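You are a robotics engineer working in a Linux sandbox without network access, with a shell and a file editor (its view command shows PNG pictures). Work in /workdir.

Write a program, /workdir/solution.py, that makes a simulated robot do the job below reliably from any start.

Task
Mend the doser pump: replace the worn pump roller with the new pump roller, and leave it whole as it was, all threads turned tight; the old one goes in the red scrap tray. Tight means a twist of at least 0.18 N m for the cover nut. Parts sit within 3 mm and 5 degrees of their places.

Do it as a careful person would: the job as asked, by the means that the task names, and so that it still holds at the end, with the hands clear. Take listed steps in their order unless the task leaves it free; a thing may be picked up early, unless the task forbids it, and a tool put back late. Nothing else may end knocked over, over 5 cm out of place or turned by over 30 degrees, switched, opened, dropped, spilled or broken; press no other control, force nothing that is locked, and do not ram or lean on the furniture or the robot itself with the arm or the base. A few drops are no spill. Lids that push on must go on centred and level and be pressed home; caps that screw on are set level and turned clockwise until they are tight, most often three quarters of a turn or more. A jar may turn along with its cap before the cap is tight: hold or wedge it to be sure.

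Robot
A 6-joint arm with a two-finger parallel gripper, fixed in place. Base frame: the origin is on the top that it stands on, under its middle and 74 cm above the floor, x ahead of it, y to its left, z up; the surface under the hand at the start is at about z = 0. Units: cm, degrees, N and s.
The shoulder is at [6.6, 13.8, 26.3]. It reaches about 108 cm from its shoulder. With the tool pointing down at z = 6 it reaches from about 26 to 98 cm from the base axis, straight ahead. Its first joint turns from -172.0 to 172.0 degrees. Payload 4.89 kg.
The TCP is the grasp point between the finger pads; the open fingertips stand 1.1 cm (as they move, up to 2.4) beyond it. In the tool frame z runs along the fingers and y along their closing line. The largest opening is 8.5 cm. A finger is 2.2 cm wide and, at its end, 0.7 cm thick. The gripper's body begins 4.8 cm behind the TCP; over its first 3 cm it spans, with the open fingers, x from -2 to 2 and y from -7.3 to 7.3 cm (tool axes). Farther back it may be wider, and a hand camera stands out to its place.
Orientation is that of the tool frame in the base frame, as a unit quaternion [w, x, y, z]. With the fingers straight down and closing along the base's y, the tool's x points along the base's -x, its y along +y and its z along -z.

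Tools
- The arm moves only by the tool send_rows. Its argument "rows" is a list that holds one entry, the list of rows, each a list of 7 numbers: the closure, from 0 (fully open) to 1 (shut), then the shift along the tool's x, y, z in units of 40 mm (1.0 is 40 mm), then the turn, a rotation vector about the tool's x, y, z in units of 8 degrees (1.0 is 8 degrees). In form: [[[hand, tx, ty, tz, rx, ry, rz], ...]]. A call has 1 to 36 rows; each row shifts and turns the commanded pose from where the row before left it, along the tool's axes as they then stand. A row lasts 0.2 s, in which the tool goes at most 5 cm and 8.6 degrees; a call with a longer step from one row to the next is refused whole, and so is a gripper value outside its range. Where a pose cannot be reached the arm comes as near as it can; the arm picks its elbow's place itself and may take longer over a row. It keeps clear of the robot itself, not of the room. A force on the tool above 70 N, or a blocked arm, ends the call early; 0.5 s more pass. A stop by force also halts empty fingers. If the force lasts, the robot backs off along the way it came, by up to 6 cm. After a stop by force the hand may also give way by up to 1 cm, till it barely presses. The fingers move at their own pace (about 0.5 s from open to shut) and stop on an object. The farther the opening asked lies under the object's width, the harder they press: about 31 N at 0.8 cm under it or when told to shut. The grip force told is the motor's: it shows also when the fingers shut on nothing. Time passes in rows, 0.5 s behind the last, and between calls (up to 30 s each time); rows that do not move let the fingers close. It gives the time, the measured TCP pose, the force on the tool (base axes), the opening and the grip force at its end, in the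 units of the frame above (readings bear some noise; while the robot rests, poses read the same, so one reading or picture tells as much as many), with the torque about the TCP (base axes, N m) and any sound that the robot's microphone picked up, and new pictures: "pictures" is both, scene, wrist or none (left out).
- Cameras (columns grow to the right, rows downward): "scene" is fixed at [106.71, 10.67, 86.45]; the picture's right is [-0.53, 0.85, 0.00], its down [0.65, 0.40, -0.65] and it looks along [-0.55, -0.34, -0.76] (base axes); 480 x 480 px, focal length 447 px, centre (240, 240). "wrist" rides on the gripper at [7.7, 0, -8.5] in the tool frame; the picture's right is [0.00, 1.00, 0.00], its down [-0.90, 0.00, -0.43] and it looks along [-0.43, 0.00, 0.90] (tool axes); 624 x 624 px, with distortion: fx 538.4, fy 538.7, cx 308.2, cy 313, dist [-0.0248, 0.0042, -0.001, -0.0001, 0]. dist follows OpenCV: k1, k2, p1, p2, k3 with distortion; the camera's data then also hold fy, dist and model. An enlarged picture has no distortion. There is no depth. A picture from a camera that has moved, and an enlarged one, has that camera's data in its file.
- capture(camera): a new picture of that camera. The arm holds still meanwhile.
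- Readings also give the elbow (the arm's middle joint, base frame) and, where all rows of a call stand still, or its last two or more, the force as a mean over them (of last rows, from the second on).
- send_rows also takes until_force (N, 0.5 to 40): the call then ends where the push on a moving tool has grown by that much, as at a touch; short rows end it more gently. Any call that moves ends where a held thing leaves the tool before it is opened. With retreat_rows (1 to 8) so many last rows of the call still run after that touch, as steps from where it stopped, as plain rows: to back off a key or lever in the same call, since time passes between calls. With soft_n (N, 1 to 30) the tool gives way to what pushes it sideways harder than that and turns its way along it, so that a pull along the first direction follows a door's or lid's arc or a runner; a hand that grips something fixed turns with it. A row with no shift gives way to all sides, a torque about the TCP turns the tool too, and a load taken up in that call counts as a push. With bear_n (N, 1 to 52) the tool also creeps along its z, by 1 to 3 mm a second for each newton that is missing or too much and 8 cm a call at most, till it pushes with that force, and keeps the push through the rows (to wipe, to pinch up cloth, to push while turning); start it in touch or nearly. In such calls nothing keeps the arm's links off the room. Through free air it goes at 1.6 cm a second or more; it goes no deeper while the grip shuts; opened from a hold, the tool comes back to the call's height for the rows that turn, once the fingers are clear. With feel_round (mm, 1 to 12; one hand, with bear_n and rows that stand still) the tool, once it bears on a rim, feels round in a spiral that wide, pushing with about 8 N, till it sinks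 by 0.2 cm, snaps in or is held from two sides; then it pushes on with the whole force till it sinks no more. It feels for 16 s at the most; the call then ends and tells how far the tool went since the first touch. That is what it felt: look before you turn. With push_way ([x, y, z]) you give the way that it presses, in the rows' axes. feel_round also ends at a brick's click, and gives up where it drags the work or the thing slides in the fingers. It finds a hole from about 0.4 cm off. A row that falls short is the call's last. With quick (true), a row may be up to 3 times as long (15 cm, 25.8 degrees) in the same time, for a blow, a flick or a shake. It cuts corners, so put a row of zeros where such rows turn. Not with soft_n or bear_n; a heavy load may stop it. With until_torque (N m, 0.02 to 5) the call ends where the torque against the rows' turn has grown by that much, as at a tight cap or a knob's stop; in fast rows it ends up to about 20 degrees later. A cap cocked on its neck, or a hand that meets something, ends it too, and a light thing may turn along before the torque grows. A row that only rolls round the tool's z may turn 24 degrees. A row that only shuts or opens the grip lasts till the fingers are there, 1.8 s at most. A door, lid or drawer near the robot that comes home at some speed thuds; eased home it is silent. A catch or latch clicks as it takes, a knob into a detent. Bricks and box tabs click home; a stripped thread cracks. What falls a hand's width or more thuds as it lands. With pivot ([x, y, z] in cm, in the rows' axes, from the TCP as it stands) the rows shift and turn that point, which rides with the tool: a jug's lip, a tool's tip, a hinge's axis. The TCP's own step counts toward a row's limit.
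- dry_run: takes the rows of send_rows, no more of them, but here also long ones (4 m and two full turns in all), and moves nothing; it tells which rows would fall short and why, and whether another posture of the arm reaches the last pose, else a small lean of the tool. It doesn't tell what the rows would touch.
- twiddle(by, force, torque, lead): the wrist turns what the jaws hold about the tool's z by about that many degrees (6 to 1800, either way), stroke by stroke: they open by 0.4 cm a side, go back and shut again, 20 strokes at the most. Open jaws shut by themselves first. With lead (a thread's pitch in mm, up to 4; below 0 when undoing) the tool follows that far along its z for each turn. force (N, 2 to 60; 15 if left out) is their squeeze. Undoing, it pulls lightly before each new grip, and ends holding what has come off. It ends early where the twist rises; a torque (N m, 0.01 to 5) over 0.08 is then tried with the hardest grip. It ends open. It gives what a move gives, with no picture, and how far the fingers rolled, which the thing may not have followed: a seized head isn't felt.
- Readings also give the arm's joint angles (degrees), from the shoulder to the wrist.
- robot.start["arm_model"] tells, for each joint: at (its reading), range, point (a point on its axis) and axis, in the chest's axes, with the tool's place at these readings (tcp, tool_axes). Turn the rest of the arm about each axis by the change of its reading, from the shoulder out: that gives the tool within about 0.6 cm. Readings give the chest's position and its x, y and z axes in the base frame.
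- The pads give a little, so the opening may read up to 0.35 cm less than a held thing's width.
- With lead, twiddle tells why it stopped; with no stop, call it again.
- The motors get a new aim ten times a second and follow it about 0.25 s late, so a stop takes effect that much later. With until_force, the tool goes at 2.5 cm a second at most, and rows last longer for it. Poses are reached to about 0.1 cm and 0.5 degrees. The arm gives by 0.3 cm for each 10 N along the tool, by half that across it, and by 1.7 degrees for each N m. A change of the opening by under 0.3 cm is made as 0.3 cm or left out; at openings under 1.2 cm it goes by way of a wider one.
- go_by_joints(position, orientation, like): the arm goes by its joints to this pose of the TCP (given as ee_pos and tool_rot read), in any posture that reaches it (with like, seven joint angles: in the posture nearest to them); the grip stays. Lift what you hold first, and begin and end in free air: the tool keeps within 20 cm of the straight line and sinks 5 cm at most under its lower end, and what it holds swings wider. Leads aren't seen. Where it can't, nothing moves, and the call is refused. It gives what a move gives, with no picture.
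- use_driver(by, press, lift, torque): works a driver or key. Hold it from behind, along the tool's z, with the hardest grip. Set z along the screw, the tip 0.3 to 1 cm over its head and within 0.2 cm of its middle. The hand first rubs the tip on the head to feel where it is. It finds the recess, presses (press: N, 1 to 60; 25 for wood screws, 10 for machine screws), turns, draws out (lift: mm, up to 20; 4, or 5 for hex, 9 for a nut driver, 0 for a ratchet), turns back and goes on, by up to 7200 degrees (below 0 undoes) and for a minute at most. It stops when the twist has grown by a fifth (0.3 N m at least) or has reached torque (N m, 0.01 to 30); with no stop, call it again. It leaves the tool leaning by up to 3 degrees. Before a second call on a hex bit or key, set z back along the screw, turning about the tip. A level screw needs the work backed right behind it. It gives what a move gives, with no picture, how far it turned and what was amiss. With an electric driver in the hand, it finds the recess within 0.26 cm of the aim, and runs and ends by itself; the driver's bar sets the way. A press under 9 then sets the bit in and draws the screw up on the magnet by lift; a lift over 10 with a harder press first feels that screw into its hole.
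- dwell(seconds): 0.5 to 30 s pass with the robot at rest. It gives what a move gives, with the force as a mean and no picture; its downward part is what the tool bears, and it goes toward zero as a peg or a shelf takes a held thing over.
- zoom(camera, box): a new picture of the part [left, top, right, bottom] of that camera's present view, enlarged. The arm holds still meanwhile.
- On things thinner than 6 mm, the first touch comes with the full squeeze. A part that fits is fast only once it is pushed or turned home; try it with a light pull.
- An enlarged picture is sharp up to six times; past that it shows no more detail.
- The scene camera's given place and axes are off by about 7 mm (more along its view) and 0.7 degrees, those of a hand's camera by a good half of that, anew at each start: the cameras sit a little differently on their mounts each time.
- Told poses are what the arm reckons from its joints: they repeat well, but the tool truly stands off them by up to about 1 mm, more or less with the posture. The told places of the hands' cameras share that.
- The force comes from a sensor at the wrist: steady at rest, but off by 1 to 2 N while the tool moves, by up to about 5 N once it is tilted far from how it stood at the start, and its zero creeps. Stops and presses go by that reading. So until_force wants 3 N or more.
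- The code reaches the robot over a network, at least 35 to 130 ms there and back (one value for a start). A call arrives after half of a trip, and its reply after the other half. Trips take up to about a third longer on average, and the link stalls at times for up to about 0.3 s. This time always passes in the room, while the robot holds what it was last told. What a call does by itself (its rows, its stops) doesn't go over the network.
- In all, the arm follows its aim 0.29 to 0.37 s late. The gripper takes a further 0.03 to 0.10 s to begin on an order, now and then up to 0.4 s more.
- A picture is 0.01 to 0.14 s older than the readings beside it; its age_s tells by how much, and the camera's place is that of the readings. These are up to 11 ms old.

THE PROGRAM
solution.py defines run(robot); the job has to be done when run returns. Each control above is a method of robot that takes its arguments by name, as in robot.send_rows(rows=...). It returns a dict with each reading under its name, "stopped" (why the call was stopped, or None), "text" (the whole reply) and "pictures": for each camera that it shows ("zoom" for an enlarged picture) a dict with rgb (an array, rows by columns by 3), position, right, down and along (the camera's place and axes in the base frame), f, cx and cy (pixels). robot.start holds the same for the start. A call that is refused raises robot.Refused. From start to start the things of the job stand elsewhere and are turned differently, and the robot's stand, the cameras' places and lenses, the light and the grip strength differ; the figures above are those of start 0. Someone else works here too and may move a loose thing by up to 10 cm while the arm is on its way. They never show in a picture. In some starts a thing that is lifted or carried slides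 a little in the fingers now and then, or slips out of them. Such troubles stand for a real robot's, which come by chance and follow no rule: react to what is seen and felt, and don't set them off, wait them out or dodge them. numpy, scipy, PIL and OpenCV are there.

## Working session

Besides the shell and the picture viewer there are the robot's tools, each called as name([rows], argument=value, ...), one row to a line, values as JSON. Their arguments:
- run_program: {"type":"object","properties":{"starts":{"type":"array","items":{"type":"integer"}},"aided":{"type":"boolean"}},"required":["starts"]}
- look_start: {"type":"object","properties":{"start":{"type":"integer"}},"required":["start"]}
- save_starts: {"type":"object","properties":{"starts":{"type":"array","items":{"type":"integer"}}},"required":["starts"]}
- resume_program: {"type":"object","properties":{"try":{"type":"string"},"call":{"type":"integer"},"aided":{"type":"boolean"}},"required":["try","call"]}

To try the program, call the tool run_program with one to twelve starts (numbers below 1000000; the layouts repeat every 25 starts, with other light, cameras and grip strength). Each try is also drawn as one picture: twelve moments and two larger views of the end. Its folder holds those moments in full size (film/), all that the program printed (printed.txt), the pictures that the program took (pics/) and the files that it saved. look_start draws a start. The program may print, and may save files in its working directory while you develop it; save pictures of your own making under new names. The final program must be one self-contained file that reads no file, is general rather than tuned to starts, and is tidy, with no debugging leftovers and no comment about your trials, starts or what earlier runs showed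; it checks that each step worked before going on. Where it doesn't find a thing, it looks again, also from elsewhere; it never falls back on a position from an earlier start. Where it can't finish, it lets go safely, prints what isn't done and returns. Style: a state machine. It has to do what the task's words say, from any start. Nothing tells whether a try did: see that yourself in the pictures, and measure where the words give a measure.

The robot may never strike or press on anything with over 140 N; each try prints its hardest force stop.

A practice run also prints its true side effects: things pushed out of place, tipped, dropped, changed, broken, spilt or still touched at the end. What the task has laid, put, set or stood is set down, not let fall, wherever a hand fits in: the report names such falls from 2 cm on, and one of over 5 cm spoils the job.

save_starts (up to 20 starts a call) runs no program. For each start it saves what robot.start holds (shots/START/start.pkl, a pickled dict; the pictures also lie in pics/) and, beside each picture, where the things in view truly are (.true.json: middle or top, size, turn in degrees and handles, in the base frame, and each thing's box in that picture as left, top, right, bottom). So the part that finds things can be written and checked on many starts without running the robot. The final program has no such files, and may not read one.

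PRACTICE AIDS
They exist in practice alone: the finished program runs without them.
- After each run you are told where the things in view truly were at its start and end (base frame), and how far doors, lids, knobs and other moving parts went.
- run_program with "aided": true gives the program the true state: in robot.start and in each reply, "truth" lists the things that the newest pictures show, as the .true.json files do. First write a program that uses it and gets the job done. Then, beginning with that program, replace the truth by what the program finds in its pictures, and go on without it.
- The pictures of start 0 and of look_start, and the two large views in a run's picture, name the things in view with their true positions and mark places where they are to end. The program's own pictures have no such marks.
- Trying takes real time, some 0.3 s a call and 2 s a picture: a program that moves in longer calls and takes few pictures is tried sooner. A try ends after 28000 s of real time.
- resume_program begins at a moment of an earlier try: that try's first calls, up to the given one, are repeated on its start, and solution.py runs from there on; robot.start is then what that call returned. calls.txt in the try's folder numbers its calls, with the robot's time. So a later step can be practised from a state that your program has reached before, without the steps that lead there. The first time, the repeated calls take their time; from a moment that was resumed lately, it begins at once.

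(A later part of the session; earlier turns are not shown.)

```bash
cd /workdir && cat src/c_view.py src/d_find.py src/e_chart.py
```

```text
# ---------------------------------------------------------------- pictures

def tip_length(gap):
    """How far the fingertips stand beyond the TCP at this opening."""
    return float(np.interp(gap, [0, 2.5, 4, 5.5, 7, 8.5], [2.4, 2.36, 2.22, 1.98, 1.62, 1.1]))


def sample(image, pixels):
    flat = pixels.reshape(-1, 2).astype(np.float32)
    padded = np.pad(flat, ((0, -len(flat) % 1024), (0, 0))).reshape(-1, 1024, 2)
    values = cv2.remap(image, padded, None, cv2.INTER_LINEAR, borderMode=cv2.BORDER_REPLICATE)
    return values.reshape(-1, *image.shape[2:])[:len(flat)].reshape(*pixels.shape[:-1], *image.shape[2:])


def table_grey(rgb, cast=None):
    """Colour of the table, the commonest grey of a picture; cast is its hue where that is known."""
    pixels = rgb.reshape(-1, 3)[::7] + 1
    hue = pixels if cast is None else pixels / cast
    off = np.abs(hue / hue.sum(1, keepdims=True) - 1 / 3).max(1)
    grey = (off < (0.045 if cast is None else 0.025)) & (pixels.mean(1) > 0.6 * np.median(pixels))
    colour = np.median(pixels[grey] if grey.sum() > 50 else pixels, axis=0)
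    return colour if cast is None else cast * colour.mean() / cast.mean()


def tint(colours, name):
    """How well colours, relative to the table's, suit a colour name: from 0 to 1."""
    red, green, blue = np.moveaxis(colours, -1, 0) / (colours.sum(-1) + 0.1)
    value = {
        "green": lambda: np.minimum((green - red) / 0.02, (colours[..., 1] - 0.6) / 0.2),
        "teal": lambda: (np.minimum(green, blue) - red - 0.06) / 0.1,
        "glass": lambda: (blue - red) / 0.04,
        "brown": lambda: np.minimum(red - green, 2 * (green - blue)) / 0.1,
        "red": lambda: (red - green - 2 * np.abs(green - blue) - 0.1) / 0.15,
        "yellow": lambda: np.minimum(green - blue - 0.1, 0.2 - (red - green)) / 0.06,
        "black": lambda: (0.95 - colours.max(-1)) / 0.6,
        "white": lambda: np.log(np.where(red - blue > 0.12, 0.85, colours.min(-1)) / 0.6) / 1.2,
    }[name]()
    return np.clip(value, 0, 1).astype(np.float32)


class View:
    """A picture with its camera. Tool, gap and blocks (shape, pose) tell what is in the camera's way."""

    def __init__(self, picture, tool=None, gap=None, mount=np.zeros(6), cast=None):
        self.rgb = np.asarray(picture["rgb"], np.float32)
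        self.focal = np.array([picture["f"], picture.get("fy", picture["f"])])
        self.centre = np.array([picture["cx"], picture["cy"]]) - 0.5
        self.dist = np.array(picture.get("dist", np.zeros(5)), float)
        axes = np.column_stack([picture["right"], picture["down"], picture["along"]])
        self.told = Pose(picture["position"], Rotation.from_matrix(axes).as_matrix())
        self.tool, self.gap, self.cast, self.blocks = tool, gap, cast, []
        self.camera = self.mounted(mount)
        self.slopes = {}

    def mounted(self, mount):
        return self.told @ Pose().nudged(mount)

    def behind(self, *blocks):
        """The same view with more things in its way."""
        view = copy.copy(self)
        view.blocks = self.blocks + list(blocks)
        return view

    @cached_property
    def colours(self):
        return ((cv2.GaussianBlur(self.rgb, (0, 0), 1.0) + 1) / table_grey(self.rgb, self.cast)).astype(np.float32)

    @cached_property
    def smooth(self):
        """Where the picture has no edges."""
        across, down, grain = self.slope(1.5)
        rough = np.sqrt((across ** 2 + down ** 2).sum(-1)) > 3 * grain + 0.012 * self.rgb.mean(-1)
        return ~ndimage.binary_closing(ndimage.binary_opening(rough), iterations=2)

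    def project(self, points, camera=None):
        camera = camera or self.camera
        local = (points - camera.pos) @ camera.rot
        depth = np.maximum(local[..., 2], 0.1)
        x, y = np.clip(local[..., 0] / depth, -1.5, 1.5), np.clip(local[..., 1] / depth, -1.5, 1.5)
        k1, k2, p1, p2, k3 = self.dist
        r2 = x * x + y * y
        gain = 1 + r2 * (k1 + r2 * (k2 + r2 * k3))
        bent = np.stack([x * gain + 2 * p1 * x * y + p2 * (r2 + 2 * x * x),
                         y * gain + p1 * (r2 + 2 * y * y) + 2 * p2 * x * y], -1)
        return bent * self.focal + self.centre

    def scale(self, place):
        """Pixels per cm at a place."""
        return self.focal[0] / np.linalg.norm(place - self.camera.pos)

    def read(self, layer, points):
        """A layer of the picture, read off at points in the room."""
        return sample(layer.astype(np.float32), self.project(points))

    def shows(self, points):
        pixels = self.project(points)
        shown = ((pixels > 3) & (pixels < np.array(self.rgb.shape[1::-1]) - 4)).all(-1)
        inside = points[shown]
        hidden = np.zeros(len(inside), bool) if self.tool is None else self.behind_fingers(inside)
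        for shape, pose in self.blocks:
            hidden |= shape.hides(pose.inverse().apply(inside), pose.inverse().apply(self.camera.pos))
        shown[shown.copy()] = ~hidden
        return shown

    def behind_fingers(self, points):
        eye = self.tool.inverse().apply(self.camera.pos)
        way = self.tool.inverse().apply(points) - eye
        way[np.abs(way) < 1e-9] = 1e-9
        half, tip = self.gap / 2, tip_length(self.gap)
        hidden = np.zeros(len(points), bool)
        for side in (1, -1):
            for corners in ([(-1.3, half - 0.08, -6), (1.3, half + 1.0, tip + 0.15)],
                            [(-1.3, half + 0.5, -6), (1.3, half + 1.8, tip - 1.2)],
                            [(-2.2, half - 0.3, -6), (2.2, half + 4.0, tip - 3.6)]):
                low, high = ((np.array(corner) * (1, side, 1) - eye) / way for corner in corners)
                enter, leave = np.minimum(low, high).max(-1), np.maximum(low, high).min(-1)
                hidden |= (enter < leave) & (enter < 1)
        return hidden

    def slope(self, blur):
        """Colour gradients across and down at this blur, and the level of their grain."""
        if blur not in self.slopes:
            smooth = cv2.GaussianBlur(self.rgb, (0, 0), blur)
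            across, down = (cv2.Scharr(smooth, cv2.CV_32F, *way, scale=blur / 32) for way in ((1, 0), (0, 1)))
            grain = np.percentile(np.sqrt((across ** 2 + down ** 2).sum(-1)), 35)
            self.slopes[blur] = across, down, max(float(grain), 0.25)
        return self.slopes[blur]

    def strength(self, pixels, normals, blur):
        """Gradient along the normals less that across them, in units of the grain."""
        across, down, grain = self.slope(blur)
        gx, gy = sample(across, pixels), sample(down, pixels)
        nx, ny = normals[..., :1], normals[..., 1:]
        along = np.linalg.norm(gx * nx + gy * ny, axis=-1)
        return (along - np.linalg.norm(gy * nx - gx * ny, axis=-1)) / grain

    def edges(self, shape, pose):
        """The shape's visible edge points in its own frame, their pixels and picture normals."""
        points, tangents = shape.outline(pose.inverse().apply(self.camera.pos))
        shown = self.shows(pose.apply(points))
        points, tangents = points[shown], tangents[shown]
        pixels = self.project(pose.apply(points))
        run = unit(self.project(pose.apply(points + 0.01 * tangents)) - pixels)
        _, spaced = np.unique(np.round(pixels / (0.22 * self.scale(pose.pos))) @ (1, 1e4), return_index=True)
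        return points[spaced], pixels[spaced], run[spaced, ::-1] * (1, -1)

    def match(self, shape, pose, reach):
        """For each edge point, the picture's best edge within reach pixels along its normal."""
        points, pixels, normals = self.edges(shape, pose)
        if len(points) == 0:
            return points, pixels, normals, np.zeros(0)
        steps = np.arange(-reach - 1, reach + 1.1, 0.5)
        probes = pixels[:, None] + steps[:, None] * normals[:, None]
        side = 1.5 * normals[:, None, ::-1] * (1, -1)
        profile = sum(self.strength(probes + k * side, normals[:, None], 1.0) for k in (-1, 0, 1)) / 3
        before, middle, after = profile[:, :-2], profile[:, 1:-1], profile[:, 2:]
        peaks = np.where((middle >= before) & (middle > after), np.maximum(middle, 0), 0)
        best = np.argmax(np.sqrt(peaks) * np.exp(-(steps[1:-1] / reach) ** 2), axis=1)
        index = np.arange(len(points)), best
        bend = np.minimum(before[index] - 2 * middle[index] + after[index], -1e-6)
        offset = steps[1:-1][best] + np.clip(0.25 * (before[index] - after[index]) / bend, -0.5, 0.5)
        return points, pixels + offset[:, None] * normals, normals, np.clip((peaks[index] - 1.2) / 3, 0, 1)

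    def hits(self, shape, pose):
        """For each visible edge point of the shape, whether it lies on an edge of the picture."""
        slack = max(1.3, 0.05 * self.scale(pose.pos))
        points, found, _, weights = self.match(shape, pose, math.ceil(slack) + 1)
        miss = np.linalg.norm(found - self.project(pose.apply(points)), axis=1)
        return np.minimum(2 * weights, 1) * (miss < slack)


def support(shape, pose, views):
    """Share of the shape's visible edges that the pictures bear out."""
    hits = np.concatenate([view.hits(shape, pose) for view in views])
    return float(hits.sum() / max(len(hits), 30))


def fit(shape, pose, views, slack, reach=0.4, axes=np.eye(3), mount=None):
    """Move the pose till the shape's edges lie on the pictures' edges.

    slack holds how far it may shift (cm) and turn (degrees) along and about the given axes.
    With mount, the hand camera's mounting error is fitted too and returned with the pose."""
    spread = np.r_[slack[:3], np.radians(slack[3:])]
    state = np.zeros(6)
    if mount is not None:
        spread = np.r_[spread, [0.5] * 3, [0.012] * 3]
        state = np.r_[state, mount]
    spread = np.maximum(spread, 1e-5)
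    for share in (1, 1, 0.6, 0.35, 0.2, 0):
        if mount is not None:
            for view in views:
                view.camera = view.mounted(state[6:])
        widths = [max(2, round(share * reach * view.scale(pose.pos))) for view in views]
        matches = [view.match(shape, pose.nudged(state[:6], axes), width) for view, width in zip(views, widths)]
        trust = np.concatenate([match[3] for match in matches])
        softness = np.concatenate([np.full(len(match[3]), 0.3 * width) for match, width in zip(matches, widths)])

        def misses(values):
            placed = pose.nudged(values[:6], axes)
            cameras = [None if mount is None else view.mounted(values[6:]) for view in views]
            return np.concatenate([((view.project(placed.apply(points), camera) - found) * normals).sum(1)
                                   for view, camera, (points, found, normals, _) in zip(views, cameras, matches)])

        miss = misses(state)
        slopes = np.column_stack([(misses(state + step) - miss) / 1e-4 for step in 1e-4 * np.eye(len(state))])
        step = np.zeros(len(state))
        for _ in range(5):
            weighted = slopes.T * trust / (1 + ((miss + slopes @ step) / softness) ** 2) / 4
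            step = -np.linalg.solve(weighted @ slopes + np.diag(spread ** -2), weighted @ miss + state / spread ** 2)
        state = state + step
    placed = pose.nudged(state[:6], axes)
    return placed if mount is None else (placed, state[6:])


def scan(shape, views, poses, shifts, step):
    """Slide each pose by all the shifts, which lie step apart; the best of each, the best first."""
    ranked = []
    for pose in poses:
        total, count = np.zeros(len(shifts)), 0
        for view in views:
            points, _, normals = view.edges(shape, pose)
            if len(points):
                keep = np.linspace(0, len(points) - 1, min(len(points), 70)).astype(int)
                pixels = view.project(pose.apply(points[keep]) + shifts[:, None])
                blur = float(np.clip(round(0.5 * step * view.scale(pose.pos)), 1, 5))
                strength = np.maximum(view.strength(pixels, normals[keep], blur), 0)
                total, count = total + (strength / (strength + 4)).sum(1), count + len(keep)
        ranked.append((total.max() / max(count, 30), Pose(pose.pos + shifts[total.argmax()], pose.rot)))
    return [pose for _, pose in sorted(ranked, key=lambda entry: -entry[0])]


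# ---------------------------------------------------------------- finding things

CELL = 0.5


def plane(centre, span, z, step=CELL):
    """A level square of points round a centre; the first index runs along x."""
    side = np.arange(-span, span + step / 2, step)
    x, y = np.meshgrid(centre[0] + side, centre[1] + side, indexing="ij")
    return np.stack([x, y, np.full_like(x, z)], -1)


def painted(views, colour, points):
    """The mean tint that the pictures show at the points, and whether any shows them."""
    shown = [view.shows(points) for view in views]
    total = sum(view.read(tint(view.colours, colour), points) * mask for view, mask in zip(views, shown))
    return (total / np.maximum(sum(shown), 1)).astype(np.float32), sum(shown) > 0


def search_pump(view, centre, span):
    """Where the pump's colour pattern fits one picture best: a score and the rough pose."""
    layers = [painted([view], colour, plane(centre, span, z))[0] for colour, z, _ in PUMP_COLOURS]
    places, stencil = plane(centre, span, 0), plane((0, 0), 12, 0)
    best = 0.0, None
    for yaw in range(0, 360, 4):
        x, y, _ = np.moveaxis(stencil @ turn("z", yaw), -1, 0)
        score = 1.0
        for layer, (_, _, region) in zip(layers, PUMP_COLOURS):
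            kernel = region(x, y).astype(np.float32)
            score = score * cv2.filter2D(layer, -1, kernel / kernel.sum(), borderType=cv2.BORDER_CONSTANT)
        if score.max() > best[0]:
            best = score.max(), Pose(places[np.unravel_index(score.argmax(), score.shape)], turn("z", yaw))
    return best


def search_tray(views, centre, span):
    """The middle of the red tray, or None."""
    places = plane(centre, span, TRAY_RIM / 2)
    red = ndimage.binary_closing(painted(views, "red", places)[0] > 0.4, iterations=2)
    depth = ndimage.distance_transform_edt(red) * CELL
    return raised(places[depth > depth.max() - 0.8].mean(0), TRAY_FLOOR) if depth.max() > 3.5 else None


def patches(part, views, places, allowed, count):
    """The allowed places where a patch of the part's colour and size stands out most."""
    layer, shown = painted(views, part.colour, places)
    sigma = 0.45 * min(part.kind.radius, 5) / CELL
    inner, outer = (ndimage.gaussian_filter(layer, size) / (ndimage.gaussian_filter(shown * 1.0, size) + 1e-3)
                    for size in (sigma, 3 * sigma))
    relief = (inner - outer) * shown
    peaks = (relief == ndimage.maximum_filter(relief, int(4 * sigma) + 1)) & (relief > 0.015) & allowed
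    return places[peaks][np.argsort(-relief[peaks])][:count]


def resting_poses(kind, middle, tilt):
    """The ways in which a part may lie at this tilt with its middle at a place."""
    level = tilt % 180 == 0
    yaws = [0] if level and kind.is_round else range(0, 180, 10) if level else range(0, 360, 20)
    return [Pose(middle, turn("z", yaw) @ turn("y", tilt)) @ Pose((0, 0, -kind.height / 2)) for yaw in yaws]


def colour_lead(part, pose, views):
    """By how much the part's top suits its colour better than the ground round it does."""
    kind = part.kind
    middle = pose.apply((0, 0, kind.height / 2))
    if 45 < pose.tilt < 135:
        inside = pose.apply([(0, 0, share * kind.height) for share in (0.6, 0.7, 0.8)]) + 0.45 * kind.width * UP
    else:
        inside = pose.apply(circle(0, 0, 0.33 * kind.width, kind.height if pose.tilt < 90 else 0)[0])
    outside = circle(middle[0], middle[1], kind.radius + 1.8, middle[2])[0]
    (inner, inner_shown), (outer, outer_shown) = (painted(views, part.colour, ring) for ring in (inside, outside))
    if not inner_shown.any() or not outer_shown.any():
        return 0.0
    return float(np.median(inner[inner_shown]) - np.percentile(outer[outer_shown], 40))


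def clutter(views, points):
    """Share of the points at which the pictures show edges."""
    rough = np.concatenate([view.read(~view.smooth, points)[view.shows(points)] for view in views])
    return float(rough.sum() / max(len(rough), 1))


def refine(part, pose, views, reach=0.4):
    """Fit a resting part to the pictures: its support and its pose."""
    lean = 0 if abs(pose.axis[2]) > 0.998 else 8
    slack = (0.5, 0.5, 0.15, lean, lean, 0 if part.kind.is_round and not lean else 6)
    pose = fit(part.kind.shape, pose, views, slack, reach)
    suits = np.clip(colour_lead(part, pose, views) / 0.08, 0, 1)
    return support(part.kind.shape, pose, views) * suits - (0.05 if lean else 0), pose


def search_part(part, views, place, floors):
    """Try every way for the part to lie near a place, on these floors: the best support and pose."""
    shifts = plane((0, 0), 1.5, 0, 0.25).reshape(-1, 3)
    views = [view for view in views if view.shows(place[None])[0]]
    best = 0.0, None
    for tilt, height in part.kind.rests if views else []:
        for floor in floors:
            poses = resting_poses(part.kind, raised(place, floor + height), tilt)
            for pose in scan(part.kind.shape, views, poses, shifts, 0.25)[:2]:
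                best = max(best, refine(part, pose, views), key=lambda entry: entry[0])
    return best


# ---------------------------------------------------------------- free room

def even_grey(view, points):
    share = view.colours / view.colours.sum(-1, keepdims=True)
    grey = (np.abs(share - 1 / 3).max(-1) < 0.022) & (view.colours.mean(-1) > 0.5)
    return view.read(ndimage.minimum_filter(grey & view.smooth, 3), points) > 0.5


def distance_outside(region):
    """Distance of each cell from a region, below zero inside it."""
    return (ndimage.distance_transform_edt(~region) - ndimage.distance_transform_edt(region)) * CELL


class Chart:
    """The table from above: where it is bare, and where something tall may stand."""
    SPAN = 62.0

    def __init__(self, views, pump):
        self.cells = plane(pump.pos, self.SPAN, 0)
        local = pump.inverse().apply(self.cells)
        on_pump = (abs(local[..., 0]) < 8.4) & (abs(local[..., 1] + 1) < 8)
        views = [view.behind((PUMP_BULK, pump)) for view in views]
        shown = [view.shows(self.cells) for view in views]
        even = np.any(shown, 0) & np.all([even_grey(view, self.cells) | ~mask for view, mask in zip(views, shown)], 0)
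        labels, _ = ndimage.label(ndimage.binary_opening(even, iterations=2))
        areas = np.bincount(labels[np.linalg.norm(local, axis=-1) < 30], minlength=2) * CELL ** 2
        table = np.isin(labels, 1 + np.flatnonzero(areas[1:] > 100))
        low = table | (distance_outside(on_pump) < 1)
        for colour, z in (("yellow", BOARD_TOP), ("red", TRAY_RIM / 2)):
            low |= ndimage.binary_opening(painted(views, colour, self.cells + z * UP)[0] > 0.3, iterations=8)
        bulky = ~low & (distance_outside(distance_outside(low) > 3.2) < 4.7)
        self.to_things = distance_outside(~table)
        self.to_tall = distance_outside(bulky)

    def read(self, layer, points):
        index = np.round((points[..., :2] - self.cells[0, 0, :2]) / CELL).astype(int)
        return layer[tuple(np.moveaxis(np.clip(index, 0, len(layer) - 1), -1, 0))]
```

```bash
cd /workdir && cat src/f_arm.py dev/rec.py dev/build.sh
```

```text
# ---------------------------------------------------------------- the arm

DOWN = np.diag([-1.0, 1.0, -1.0])
FULL_GAP = 8.5
ROLL_RANGE = 160.0


def hand(place, yaw, lean=0.0):
    """The tool pointing down. Its camera looks along yaw; a lean above zero raises the camera."""
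    return Pose(place, turn("z", yaw) @ DOWN @ turn("y", lean))


def facing(place):
    """The yaw at which the wrist's roll is in the middle of its range."""
    way = (place[0] - 6.0, place[1])
    return bearing(way) - math.degrees(math.asin(min(1.0, 13.4 / math.hypot(*way))))


def roll(place, yaw):
    return wrap(yaw - facing(place))


def attitude(pose):
    """A tool pose's yaw, unwrapped as the wrist has it, and its lean as a rotation vector."""
    _, _, z, w = Rotation.from_matrix(pose.rot @ DOWN).as_quat()
    yaw = math.degrees(2 * math.atan2(z, w))
    lean = Rotation.from_matrix(turn("z", -yaw) @ pose.rot @ DOWN).as_rotvec(degrees=True)
    return np.r_[facing(pose.pos) + roll(pose.pos, yaw), lean]


def between(start, goal, stride):
    """Poses from start to goal in steps that fit a row."""
    first, change = attitude(start), attitude(goal) - attitude(start)
    count = max(1, math.ceil(np.linalg.norm(goal.pos - start.pos) / stride), math.ceil(np.linalg.norm(change) / 8))
    poses = []
    for share in np.arange(1, count + 1) / count:
        yaw, *lean = first + share * change
        rot = turn("z", yaw) @ Rotation.from_rotvec(lean, degrees=True).as_matrix() @ DOWN
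        poses.append(Pose(start.pos + share * (goal.pos - start.pos), rot))
    return poses


class Arm:
    """Moves of the tool. While it holds a part, any move raises Slipped once the part is gone."""

    def __init__(self, robot):
        self.robot, self.closure, self.held_width = robot, 0.0, None
        self.note(robot.start)

    def note(self, reply):
        w, x, y, z = reply["tool_rot"]
        self.pose = Pose(reply["ee_pos"], Rotation.from_quat([x, y, z, w]).as_matrix())
        self.gap, self.force = reply["finger_gap"], np.array(reply["contact_force"])
        self.stopped = reply["stopped"]
        if self.held_width and self.gap < self.held_width - 0.6:
            self.held_width = None
            raise Slipped

    @property
    def yaw(self):
        return attitude(self.pose)[0]

    def send(self, rows, **options):
        """Send rows; tells whether something stopped them."""
        for first in range(0, len(rows), 36):
            self.note(self.robot.send_rows(rows=[rows[first:first + 36]], **options))
            if self.stopped:
                return True
        return False

    def still(self, count=1):
        return [[self.closure, 0, 0, 0, 0, 0, 0]] * count

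    def rows(self, goals, stride=4.0):
        rows, last = [], self.pose
        for goal in goals:
            for pose in between(last, goal, stride):
                step = last.inverse() @ pose
                spin = Rotation.from_matrix(step.rot).as_rotvec(degrees=True)
                rows.append([self.closure, *(step.pos / 4).tolist(), *(spin / 8).tolist()])
                last = pose
            rows += self.still()
        return rows

    def reaches(self, *goals):
        return "short" not in self.robot.dry_run(rows=[self.rows(goals, 100.0)[:36]])["text"]

    def move(self, *goals, stride=4.0):
        """Go through the poses in free air."""
        if self.send(self.rows(goals, stride) + self.still()):
            raise Blocked(f"the arm was stopped: {self.stopped}")
        if np.linalg.norm(self.pose.pos - goals[-1].pos) > 1.0:
            raise Blocked("a place is out of reach")

    def feel(self, goal, force=3.0, stride=0.2):
        """Go slowly towards a pose; tells whether a touch ended the way."""
        return self.send(self.rows([goal], stride), until_force=force)

    def rise(self, height):
        self.move(self.pose.lifted(height), stride=2.0)

    def roll_rows(self, angle, rate=22.0, lead=0.0):
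        """Rows that raise the yaw by angle while the tool draws back by lead per turn."""
        count = max(1, math.ceil(abs(angle) / rate))
        return [[self.closure, 0, 0, -lead * angle / 360 / count / 4, 0, 0, -angle / count / 8]] * count

    def roll_to(self, yaw):
        if self.send(self.roll_rows(yaw - self.yaw) + self.still(2)):
            raise Blocked(f"the arm was stopped: {self.stopped}")

    def aim_gap(self, gap):
        """Set the opening that the next rows ask for."""
        self.closure, self.held_width = float(np.clip(1 - gap / FULL_GAP, 0, 1)), None

    def open(self, gap):
        self.aim_gap(gap)
        self.send(self.still(2))

    def grip(self, width):
        """Shut on a part; tells whether the opening matches its width."""
        self.open(0.0)
        self.held_width = width if abs(self.gap - width) < 0.4 else None
        return self.held_width is not None




# ---- development wrapper (not part of the final program) ----
import pickle as _pk, time as _time
_L=[]; _REC=[]
def _f(x):
    if isinstance(x,(float,np.floating)): return f'{x:.2f}'
    if isinstance(x,(list,tuple,np.ndarray)): return '['+' '.join(_f(v) for v in x)+']'
    return str(x)
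def LOG(*a):
    _L.append(f'{len(_REC[0].log)-1 if _REC else 0:4d} '+' '.join(_f(x) for x in a)); open('trace.txt','a').write(_L[-1]+'\n')
class _Rec:
    def __init__(s, robot):
        s._r=robot; s.start=robot.start; s.Refused=robot.Refused; s.log=[('start',{},s._slim(robot.start))]
    def _slim(s,r):
        r=dict(r); r['real']=_time.time()
        if r.get('pictures'):
            r['pictures']={k:{**v,'rgb':cv2.imencode('.png',np.ascontiguousarray(v['rgb']))[1]} for k,v in r['pictures'].items()}
        return r
    def __getattr__(s,n):
        f=getattr(s._r,n)
        def g(**k):
            r=f(**k); s.log.append((n,k,s._slim(r))); return r
        return g
_run=run
def run(robot):
    rec=_Rec(robot); _REC.append(rec); t=_time.time()
    try: _run(rec)
    finally:
        _pk.dump(rec.log,open('log.pkl','wb')); print('real',round(_time.time()-t),'retries',sum('retry' in l for l in _L))
#!/bin/bash
cd /workdir; cat src/*.py dev/rec.py $1 > solution.py; python -m pyflakes solution.py 2>/dev/null; python -c "import ast;ast.parse(open('solution.py').read())"; wc -l solution.py
```

```bash
cd /workdir && cat src/g_job.py
```

```text
# ---------------------------------------------------------------- the job

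SURVEY_Z, TRAVEL_Z, ABOVE_ALL = 45.0, 21.0, 34.0
NEAR_REACH, FAR_REACH = 31.0, 86.0
LEAN_LOW, LEAN_HIGH = -36.0, 56.0
SEEN = 0.5                # support at which a thing counts as seen
SNUG, TIGHT = 0.12, 0.32  # twist that ends the running down, and the final twist
TRIES = 8

# Level discs that wrap the hand: place in the tool's frame, radius, and how far it hangs below that.
HAND = np.array([(0, 2.4, 1.2, 1.4, 1.2), (0, -2.4, 1.2, 1.4, 1.2), (0, 4.3, -3.5, 2.4, 1.8), (0, -4.3, -3.5, 2.4, 1.8),
                 (0, 0, -9, 4.5, 3.5), (8.3, 0, -8.5, 3.2, 2.4), (0, 0, -17, 6, 4), (0, 0, -26, 12, 5)])


@dataclass(eq=False)
class Part:
    name: str
    kind: Kind
    colour: str
    seat: tuple            # its place in the pump's frame
    where: str = "pump"    # pump, hand, loose or tray
    pose: Pose = None      # where it was last seen or put
    spot: Pose = None      # where it waits while the pump is open

    @property
    def bulk(self):
        return self.kind.shape.swollen(0.3), self.pose


class Job:
    """The state machine: each state is a method that returns the next state."""

    def __init__(self, robot):
        self.robot, self.arm = robot, Arm(robot)
        self.mount, self.cast = np.zeros(6), None
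        self.pump = self.chart = self.tray = self.held = None
        self.nuts = [Part(f"cover nut {number}", NUT, "black", (x, 0, NUT_SEAT))
                     for number, x in ((1, STUD_X), (2, -STUD_X))]
        self.cover = Part("cover", COVER, "glass", (0, 0, COVER_SEAT))
        self.bridge = Part("rotor bridge", BRIDGE, "teal", (0, 0, BRIDGE_SEAT))
        self.worn = Part("worn roller", ROLLER, "brown", (0, -PIN_Y, ROLLER_SEAT))
        self.sound = Part("sound roller", ROLLER, "white", (0, PIN_Y, ROLLER_SEAT))
        self.new = Part("new roller", ROLLER, "white", (0, -PIN_Y, ROLLER_SEAT), "loose")
        self.parts = [*self.nuts, self.cover, self.bridge, self.worn, self.sound, self.new]
        self.steps = [(part, "loose") for part in (*self.nuts, self.cover, self.bridge)] + [(self.worn, "tray")]
        self.steps += [(part, "pump") for part in (self.new, self.bridge, self.cover, *self.nuts)]
        self.tries, self.views, self.avoid = 0, [], []

    @property
    def part(self):
        return self.steps[0][0]

    @property
    def goal(self):
        return self.steps[0][1]

    def run(self):
        state = self.survey
        while state:
            try:
                state = state()
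            except Slipped:
                state = self.slipped
            except (Trouble, self.robot.Refused) as trouble:
                state = self.give_up(trouble)

    # ---- looking

    def look(self):
        picture = self.robot.capture(camera="wrist")["pictures"]["wrist"]
        return View(picture, self.arm.pose, self.arm.gap, self.mount, self.cast)

    def look_round(self, place, z, count):
        """Pictures from over a place, the hand rolled evenly round."""
        place = raised(place, z) * (*[min(1.0, (FAR_REACH - max(0, z - 25)) / apart(place, (0, 0)))] * 2, 1)
        yaws = facing(place) + (np.arange(count) - (count - 1) / 2) * min(360 / count, 150)
        yaws = yaws if roll(self.arm.pose.pos, self.arm.yaw) < 0 else yaws[::-1]
        self.travel(hand(place, yaws[0]))
        views = [self.look()]
        for yaw in yaws[1:]:
            self.arm.roll_to(yaw)
            views.append(self.look())
        return views

    def others(self, part):
        """The other parts whose places are known."""
        return [other for other in self.parts if other is not part and other.pose and other.where != "hand"]

    def unmasked(self, views, part):
        """The views with the other parts, and the pump if the part is off it, blanked out."""
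        blocks = [other.bulk for other in self.others(part) if other.where != "pump" or other.kind is not COVER]
        if not self.on_pump(part.pose.pos):
            blocks.append((PUMP_BULK, self.pump))
        return [view.behind(*blocks) for view in views]

    def on_pump(self, places):
        local = self.pump.inverse().apply(places)
        return (abs(local[..., 0]) < 8.4) & (abs(local[..., 1] + 1) < 8)

    def pump_shape(self, without=None):
        return sum((part.kind.shape.at(*part.seat) for part in self.parts
                    if part.where == "pump" and part is not without), HOUSING)

    def set_pump(self, pose):
        self.pump = pose
        for part in self.parts:
            if part.where == "pump":
                part.pose = pose @ Pose(part.seat)

    def sight_pump(self, view):
        """Correct the pump's pose by a close picture; tells whether the pump is there."""
        shape = self.pump_shape()
        pose = fit(shape, self.pump, [view], (0.3, 0.3, 0, 0, 0, 1.5), reach=0.25)
        LOG("pump", (pose.pos - self.pump.pos)[:2], wrap(pose.yaw - self.pump.yaw), support(shape, pose, [view]))
        if support(shape, pose, [view]) < 0.45:
            return False
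        self.set_pump(pose)
        return True

    def sight_held(self):
        """Take a picture and find how the part sits in the fingers; returns the view past the part."""
        view, tool, kind = self.look(), self.arm.pose, self.part.kind
        slack = (0.3, 0.05, 0.2, 0.5, 4, 0 if kind.is_round else 2)
        slides = np.array([(x, 0, z) for x in np.arange(-1, 1.1, 0.2) for z in np.arange(-0.4, 1.1, 0.2)])
        middle = Pose((0, 0, kind.height - kind.bite / 2))
        tipped = [tool @ Pose((self.held @ middle).pos, turn("y", angle) @ self.held.rot) @ middle.inverse()
                  for angle in range(-30, 31, 6)]
        guesses = [tool @ self.held] + scan(kind.shape, [view], tipped, slides @ tool.rot.T, 0.2)[:2]
        poses = [fit(kind.shape, guess, [view], slack, 0.2, tool.rot) for guess in guesses]
        scores = [support(kind.shape, pose, [view]) for pose in poses]
        best = int(np.argmax(np.array(scores) + (0.06, 0, 0)))
        LOG("held", scores, (tool.inverse() @ poses[best]).pos - self.held.pos, Rotation.from_matrix((tool.inverse() @ poses[best]).rot @ self.held.rot.T).as_rotvec(degrees=True))
        if scores[best] > 0.35:
            self.held = tool.inverse() @ poses[best]
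        return view.behind((Shape(kind.shape.drums).swollen(0.1), tool @ self.held))

    # ---- finding room

    def solids(self):
        """Drums (x, y, radius, top) round the pump and the parts that lie, or are to lie, beside it."""
        drums = [(*self.pump.apply((x, y, 0))[:2], radius, top) for x, y, radius, _, top in PUMP_BULK.drums]
        for part in self.parts:
            pose = part.pose if part.where == "loose" else part.spot
            if pose and part is not self.part:
                drums += [(*pose.apply((x, y, 0))[:2], radius, pose.pos[2] + top)
                          for x, y, radius, _, top in part.kind.shape.drums + part.kind.shape.glass]
        return drums + self.avoid

    def hand_room(self, places, rot):
        """For a tool at each of the places, the level room round each disc of the hand."""
        points = np.asarray(places)[..., None, :] + HAND[:, :3] @ rot.T
        level = points[..., 2] - HAND[:, 4]
        room = self.chart.read(self.chart.to_tall, points) + np.where(level > 10, 0.35 * level, 0)
        room = np.where(level > 27, 99, room)
        for x, y, radius, top in self.solids():
            distance = np.hypot(points[..., 0] - x, points[..., 1] - y) - radius
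            room = np.where(level < top, np.minimum(room, distance), room)
        return room - HAND[:, 3]

    def crowding(self, places, rot, first=0):
        return (np.maximum(2.5 - self.hand_room(places, rot)[..., first:], 0) ** 2).sum(-1)

    def best_yaw(self, place, yaws, extra=lambda yaw: 0):
        """The yaw that leaves the hand most room at a place, and is near the present one."""
        def cost(yaw):
            turning = abs(roll(place, yaw) - roll(self.arm.pose.pos, self.arm.yaw))
            return self.crowding(place, hand(place, yaw).rot, first=2) + extra(yaw) + turning / 400
        return min((yaw for yaw in yaws if abs(roll(place, yaw)) < ROLL_RANGE), key=cost)

    def free_places(self, footprint):
        """Places within reach, and how far a footprint (x, y, radius) stays from all things at each."""
        places = self.chart.cells[::2, ::2].reshape(-1, 3)
        distance = np.linalg.norm(places, axis=1)
        places = places[(distance > NEAR_REACH) & (distance < FAR_REACH)
                        & (self.chart.read(self.chart.to_things, places) > 2)]
        points = places[:, None] + footprint * (1, 1, 0)
        room = self.chart.read(self.chart.to_things, points)
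        for x, y, radius, _ in self.solids():
            room = np.minimum(room, np.hypot(points[..., 0] - x, points[..., 1] - y) - radius)
        return places, (room - footprint[:, 2]).min(1)

    def choose_spot(self, kind):
        """A pose on bare table near the pump, with room for the part and for the hand."""
        drums = np.array(kind.shape.drums + kind.shape.glass)
        best = math.inf, None
        for yaw in range(0, 360, 20):
            places, room = self.free_places(np.c_[(drums[:, :3] @ turn("z", yaw).T)[:, :2], drums[:, 2]])
            tools = places + self.grip_height(kind) * UP
            cost = (np.linalg.norm(places - self.pump.pos, axis=1) / 8 + 0.5 * np.maximum(6 - room, 0) ** 2
                    + self.crowding(tools, hand(UP, yaw + kind.across).rot) + np.where(room < 0.5, math.inf, 0))
            if len(cost) and cost.min() < best[0]:
                best = cost.min(), Pose(places[cost.argmin()], turn("z", yaw))
        if best[1] is None:
            raise Trouble("there is no room to lay a part down")
        return best[1]

    def choose_sweep(self, place):
        """The widest range of yaws through which the hand can roll over a nut."""
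        rolls = np.arange(-ROLL_RANGE, ROLL_RANGE + 1, 10)
        rooms = np.array([self.hand_room(place, hand(place, facing(place) + angle).rot)[5] for angle in rolls])
        for steps in (30, 25, 20, 15):
            least = np.lib.stride_tricks.sliding_window_view(rooms, steps + 1).min(1)
            if least.max() > 1.5:
                break
        return facing(place) + rolls[[least.argmax(), least.argmax() + steps]]

    # ---- moving

    @staticmethod
    def grip_height(kind):
        return kind.height - kind.bite + tip_length(kind.width)

    def travel(self, goal):
        """Up, across and down to a pose."""
        start = self.arm.pose
        height = max(start.pos[2], goal.pos[2])
        if apart(start.pos, goal.pos) > 1.5 or abs(attitude(goal) - attitude(start)).max() > 12:
            way = np.linspace(start.pos, goal.pos, 30)
            clear = self.chart and self.chart.read(self.chart.to_tall, way).min() > -1
            height = max(height, TRAVEL_Z if clear else ABOVE_ALL)
        self.arm.move(Pose(raised(start.pos, height), start.rot), Pose(raised(goal.pos, height), goal.rot), goal)

    def placing(self, pose, yaw):
        """The tool's pose, near this yaw, that gives the held part a pose; round parts may spin."""
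        rot = hand(pose.pos, yaw).rot
        rot = levelling(pose.rot.T @ rot @ self.held.axis) @ pose.rot.T @ rot
        if not self.part.kind.is_round:
            rot = turn("z", -wrap(bearing(rot @ self.held.rot[:, 0]), 180)) @ rot
        return Pose(pose.pos - pose.rot @ rot @ self.held.pos, pose.rot @ rot)

    def held_yaws(self, pose):
        kind = self.part.kind
        if kind.is_round:
            return np.arange(0, 360, 15)
        return pose.yaw + self.arm.yaw - (self.arm.pose @ self.held).yaw + np.array([0, 180])

    def let_go(self, where):
        """Open the fingers and draw them off the part."""
        part = self.part
        part.where, part.pose = where, self.arm.pose @ self.held
        self.arm.open(part.kind.width + 1.2)
        self.arm.rise(3.5)

    def set_down(self, tool, where):
        """Lower the held part till it stands, with the tool at about this pose; tells whether it does."""
        self.travel(tool.lifted(4))
        early = self.arm.feel(tool.lifted(0.6), 5.0, 0.5)
        touched = early or self.arm.feel(tool.lifted(-1.0), 3.0, 0.15)
        LOG("set down", early, touched, self.arm.pose.pos - tool.pos, self.arm.force)
        if early or not touched:
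            self.arm.rise(5)
            return False
        self.let_go(where)
        return True

    def retry(self, state, reason):
        LOG("retry", self.part.name, reason)
        self.tries += 1
        if self.tries > TRIES:
            raise Trouble(f"the {self.part.name} {reason}")
        return state

    # ---- states: getting the lie of the land

    def survey(self):
        """Find the pump, calibrate the hand camera on it, and chart the table."""
        self.arm.move(Pose(raised(self.arm.pose.pos, SURVEY_Z), self.arm.pose.rot))
        scene = View(self.robot.capture(camera="scene")["pictures"]["scene"])
        score, rough = search_pump(scene, (55, 0), 65)
        for lookout in ([rough.pos] if score > 0.02 else []) + [55 * heading(angle) for angle in (0, -45, 45)]:
            if self.find_pump(lookout):
                return self.plan
        raise Trouble("the pump was not found")

    def find_pump(self, lookout):
        views = self.look_round(lookout, SURVEY_Z, 6)
        self.cast = np.median([unit(table_grey(view.rgb)) for view in views], axis=0)
        for view in views:
            view.cast = self.cast
        score, pose = max((search_pump(view, lookout, 45) for view in views[::2]), key=lambda entry: entry[0])
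        if score < 0.04:
            return False
        if apart(pose.pos, lookout) > 5:
            views = self.look_round(pose.pos, SURVEY_Z, 6)
        close = self.look_round(pose.pos, TRAVEL_Z, 4)
        shape = self.pump_shape()
        heads = Shape([(x, 0, NUT.radius, NUT_SEAT + 2.6, NUT_SEAT + NUT.height) for x in (STUD_X, -STUD_X)])
        for model, pictures, reach in ((heads, views, 1.3), (heads, views + close, 0.6), (shape, views + close, 0.15)):
            pose, self.mount = fit(model, pose, pictures, (1, 1, 0, 0, 0, 5), reach, mount=self.mount)
        LOG("survey", score, pose.pos, pose.yaw, self.mount, support(shape, pose, close))
        if support(shape, pose, close) < 0.4:
            self.mount = np.zeros(6)
            return False
        self.set_pump(pose)
        self.views, self.chart = views, Chart(views, pose)
        return True

    def plan(self):
        """Note the tray and the new roller, and pick spots for the parts that come off."""
        self.tray = search_tray(self.views, self.pump.pos, 55)
        self.spot_part(self.new, self.views, self.pump.pos, 55)
        for part in (self.cover, self.bridge, *self.nuts[::-1]):
            part.spot = self.choose_spot(part.kind)
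            LOG("spot", part.name, part.spot.pos, part.spot.yaw)
        if not self.new.pose or self.new.pose.tilt > 10:
            self.steps.insert(0, (self.new, "loose"))
        return self.next_step

    def spot_part(self, part, views, centre, span):
        """Search the pictures for a loose part; tells whether it was found."""
        known = [other.bulk for other in self.others(part) if other.where != "pump" or other.kind is not COVER]
        views = [view.behind(*known) for view in views]
        levels = [((0, BOARD_TOP), False), ((BODY_TOP + 0.2,), True)]
        levels += [((COVER_TOP,), True)] if self.cover.where == "pump" else []
        best = SEEN, None
        for floors, on_pump in levels if part.pose else levels[:1]:
            places = plane(centre, span, np.mean(floors) + 0.7 * part.kind.height)
            allowed = (self.on_pump(places) == on_pump) & (self.chart.read(self.chart.to_tall, places) > 0)
            seeing = views if on_pump else [view.behind((PUMP_BULK, self.pump)) for view in views]
            for place in patches(part, seeing, places, allowed, 5):
                best = max(best, search_part(part, seeing, place, floors), key=lambda entry: entry[0])
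        LOG("spotted", part.name, best[0], best[1] and (best[1].pos, best[1].tilt))
        if best[1]:
            part.pose = self.upended(part, best[1])
        return best[1] is not None

    @staticmethod
    def upended(part, pose):
        """A roller is the same either way up."""
        if part.kind is ROLLER and pose.axis[2] < 0:
            return pose @ Pose((0, 0, ROLLER.height), turn("y", 180))
        return pose

    def next_step(self):
        self.tries = 0
        if not self.steps:
            return self.inspect
        LOG("STEP", self.part.name, self.goal)
        return self.approach if self.part.where == "pump" else self.examine

    def step_done(self):
        self.steps.pop(0)
        return self.next_step

    def examine(self):
        """Look at a loose part from two sides."""
        part = self.part
        if not part.pose:
            return self.search
        self.arm.aim_gap(6.5)
        self.views = self.look_round(part.pose.pos, TRAVEL_Z + (4 if part.kind is COVER else 0), 2)
        score, pose = refine(part, part.pose, self.unmasked(self.views, part))
        LOG("examine", score, pose.pos - part.pose.pos, pose.tilt)
        if score > 0.7 or score > SEEN and np.linalg.norm(pose.pos - part.pose.pos) < 0.3:
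            part.pose = pose
        elif not self.spot_part(part, self.views, part.pose.pos, 13):
            return self.retry(self.search, "was not found")
        return self.approach

    def search(self):
        """Look for a missing part: where it was last seen, then all over the table."""
        part = self.part
        self.arm.aim_gap(FULL_GAP)
        lookouts = [(part.pose.pos, 30.0)] if part.pose else []
        lookouts += [(self.pump.pos + distance * heading(angle), SURVEY_Z)
                     for distance, angle in ((0, 0), (22, 0), (22, 100), (22, -100))]
        for place, z in lookouts:
            if self.spot_part(part, self.look_round(place, z, 5), place, z):
                return self.examine
        raise Trouble(f"the {part.name} was not found")

    def slipped(self):
        self.part.where, self.part.pose = "loose", Pose(raised(self.arm.pose.pos, 0))
        return self.retry(self.search, "keeps slipping from the fingers")

    # ---- states: taking a part

    def grasp_pose(self, part):
        kind, pose = part.kind, part.pose
        place = pose.pos + self.grip_height(kind) * UP
        if part.where == "pump" and kind is NUT:
            return hand(place, self.choose_sweep(place)[0])
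        if part.where == "pump" or not kind.is_round:
            return hand(place, self.best_yaw(place, pose.yaw + kind.across + np.array([0, 180])))
        tips = np.array([(x, side * (kind.width / 2 + y), 0) for x in np.arange(-1.4, 1.5, 0.2)
                         for y in np.arange(0.5, 1.9, 0.2) for side in (1, -1)])
        views = [view.behind((kind.shape.swollen(0.15), pose)) for view in self.views]
        return hand(place, self.best_yaw(place, np.arange(0, 360, 15), lambda yaw: 100 * clutter(
            views, pose.pos + 0.8 * UP + tips @ turn("z", yaw).T)))

    def approach(self):
        """Hover over the part and look once more."""
        part = self.part
        self.arm.aim_gap(6.5)
        grasp = self.grasp_pose(part)
        self.travel(grasp.lifted(4))
        view = self.look()
        if part.where == "pump":
            if not self.sight_pump(view):
                return self.retry(self.refind_pump, "was not in its place")
        else:
            score, pose = refine(part, part.pose, self.unmasked([view], part), reach=0.25)
            LOG("approach", score, pose.pos - part.pose.pos)
            if score < 0.4:
                return self.retry(self.examine, "was not where it had been seen")
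            part.pose = pose
        return self.grasp

    def refind_pump(self):
        raise Trouble("the pump has moved")

    def grasp(self):
        """Lower the fingers round the part and shut them."""
        part, kind = self.part, self.part.kind
        yaw = self.arm.yaw
        if not kind.is_round:
            yaw += wrap(part.pose.yaw + kind.across - yaw, 180)
        grasp = hand(part.pose.pos + self.grip_height(kind) * UP, yaw)
        self.arm.aim_gap(kind.width + 1.2)
        self.arm.move(grasp.lifted(kind.bite + 0.8))
        if self.arm.feel(grasp, 5.0, 0.3) or not self.arm.grip(kind.width):
            LOG("grasp", self.arm.stopped, self.arm.gap)
            self.arm.open(kind.width + 1.2)
            self.arm.rise(4)
            return self.retry(self.approach if part.where == "pump" else self.examine, "could not be gripped")
        LOG("grasped", self.arm.gap, self.arm.pose.pos - grasp.pos, self.arm.force)
        self.held = self.arm.pose.inverse() @ part.pose
        return self.unscrew if kind is NUT and part.where == "pump" else self.lift

    def unscrew(self):
        """Turn the nut off in strokes, till a light pull lifts it."""
        arm, stud = self.arm, self.part.pose.pos
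        low, high = self.choose_sweep(arm.pose.pos)
        turned = 0.0
        while turned < 3600:
            stroke = high - arm.yaw
            arm.send(arm.roll_rows(stroke, lead=PITCH) + arm.still())
            turned += stroke
            height = self.grip_height(NUT) + PITCH * turned / 360
            if turned > 1400 and self.pulls_free():
                LOG("off", turned)
                return self.lift
            arm.open(NUT.width + 1.0)
            arm.roll_to(low)
            arm.move(hand(stud + height * UP, low))
            if not arm.grip(NUT.width):
                raise Trouble("a cover nut could not be gripped")
        raise Trouble("a cover nut does not come off")

    def pulls_free(self):
        """Pull lightly at the gripped nut and come back; tells whether it followed."""
        start = self.arm.pose
        held_back = self.arm.feel(start.lifted(0.4), 4.0, 0.1)
        LOG("pull", held_back, self.arm.pose.pos[2] - start.pos[2], self.arm.force)
        if held_back:
            self.arm.send(self.arm.rows([start]))
        return not held_back

    def lift(self):
        """Draw the part straight up, clear of pins and pegs."""
        self.part.where = "hand"
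        if self.arm.feel(self.arm.pose.lifted(3.6), 40.0, 0.5):
            raise Trouble(f"the {self.part.name} is stuck")
        return {"loose": self.park, "tray": self.scrap, "pump": self.seat}[self.goal]

    # ---- states: putting a part

    def park(self):
        """Stand the part on its spot."""
        part = self.part
        part.spot = part.spot or self.choose_spot(part.kind)
        yaw = self.best_yaw(part.spot.pos + self.grip_height(part.kind) * UP, self.held_yaws(part.spot))
        self.travel(self.placing(part.spot, yaw).lifted(5))
        self.sight_held()
        if self.set_down(self.placing(part.spot, yaw), "loose"):
            return self.step_done
        self.avoid.append((*part.spot.pos[:2], part.kind.radius, 5.0))
        part.spot = None
        return self.retry(self.park, "found no place to stand")

    def scrap(self):
        """Stand the worn roller in the tray."""
        lookouts = [(self.tray, 25.0, 3)] if self.tray is not None else []
        for place, z, count in lookouts + [(self.pump.pos + 20 * heading(angle), SURVEY_Z, 5) for angle in (0, 110, -110)]:
            views = [view.behind((ROLLER.shape.swollen(0.5), view.tool @ self.held))
                     for view in self.look_round(place, z, count)]
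            self.tray = search_tray(views, place, z + 5)
            if self.tray is not None:
                break
        else:
            raise Trouble("the scrap tray was not found")
        spot = Pose(self.tray)
        yaw = self.best_yaw(spot.pos + self.grip_height(ROLLER) * UP, self.held_yaws(spot))
        self.travel(self.placing(spot, yaw).lifted(6))
        self.sight_held()
        if self.set_down(self.placing(spot, yaw), "tray"):
            return self.step_done
        return self.retry(self.scrap, "could not be set in the tray")

    def seat(self):
        """Lower the part over its pins or studs."""
        part, kind, arm = self.part, self.part.kind, self.arm
        seat = self.pump @ Pose(part.seat)
        place = seat.pos + self.grip_height(kind) * UP
        if kind is NUT:
            yaw = self.choose_sweep(place)[1]
        else:
            yaw = self.best_yaw(place, seat.yaw + kind.across + np.array([0, 180]))
        entry = (STUD_TOP if kind in (NUT, COVER) else PIN_TOP) - seat.pos[2]
        self.travel(self.placing(seat, yaw).lifted(entry + 1.5))
        if not self.sight_pump(self.sight_held()):
            return self.retry(self.refind_pump, "has no pump to go on")
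        tool = self.placing(self.pump @ Pose(part.seat), yaw)
        arm.move(tool.lifted(entry + 0.4))
        LOG("over", arm.pose.pos - tool.pos, Rotation.from_matrix(arm.pose.rot @ tool.rot.T).as_rotvec(degrees=True))
        arm.feel(tool.lifted(-0.5), 4.0, 0.12)
        short = arm.pose.pos[2] - tool.pos[2]
        LOG("seat", short, arm.pose.pos - tool.pos, arm.force, arm.stopped)
        if short > (1.0 if kind is NUT else 0.25):
            arm.move(tool.lifted(entry + 1.5), stride=1.0)
            return self.retry(self.seat, "does not go on")
        if kind is NUT:
            return self.screw
        self.let_go("pump")
        return self.check_seat

    def screw(self):
        """Run the nut down its thread in strokes, then tighten it."""
        arm, part = self.arm, self.part
        part.where = "pump"
        stud = self.pump.apply(part.seat)
        low, high = self.choose_sweep(arm.pose.pos)
        turned, foot = 0.0, (arm.pose @ self.held).pos[2]
        while turned < 3600:
            start = arm.yaw
            rows = arm.roll_rows(low - start, 22.0 if turned < 1500 else 10.0, PITCH)
            snug = arm.send(rows + arm.still(), until_torque=SNUG)
            turned += start - arm.yaw
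            LOG("stroke", turned, snug, arm.pose.pos, arm.force)
            if snug:
                break
            arm.open(NUT.width + 1.0)
            arm.roll_to(high)
            arm.move(hand(raised(stud, foot - PITCH * turned / 360 + self.grip_height(NUT)), high))
            if not arm.grip(NUT.width):
                raise Trouble("a cover nut could not be gripped")
        arm.open(NUT.width + 1.0)
        arm.roll_to((low + high) / 2)
        arm.move(hand(stud + self.grip_height(NUT) * UP, (low + high) / 2))
        reply = self.robot.twiddle(by=180, force=30, lead=10 * PITCH, torque=TIGHT)
        arm.note(reply)
        LOG("twiddle", reply["text"])
        arm.open(NUT.width + 1.2)
        arm.rise(3.5)
        return self.check_seat

    def check_seat(self):
        """See that the part sits in its place."""
        part = self.part
        self.arm.open(6.5)
        view = self.look()
        self.sight_pump(view)
        seat = self.pump @ Pose(part.seat)
        pose = fit(part.kind.shape, seat, [view], (0.2, 0.2, 0.3, 2, 2, 0 if part.kind.is_round else 2), 0.3)
        LOG("check", support(part.kind.shape, seat, [view]), support(part.kind.shape, pose, [view]), pose.pos - seat.pos, pose.tilt)
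        return self.step_done

    # ---- states: the end

    def inspect(self):
        self.arm.move(Pose(raised(self.arm.pose.pos, ABOVE_ALL), self.arm.pose.rot))
        print("The pump is mended.")

    def give_up(self, trouble):
        print(f"Not finished: {trouble}.")
        for part, goal in self.steps:
            print(f"Not done: {part.name} to {goal}")


def run(robot):
    Job(robot).run()
```

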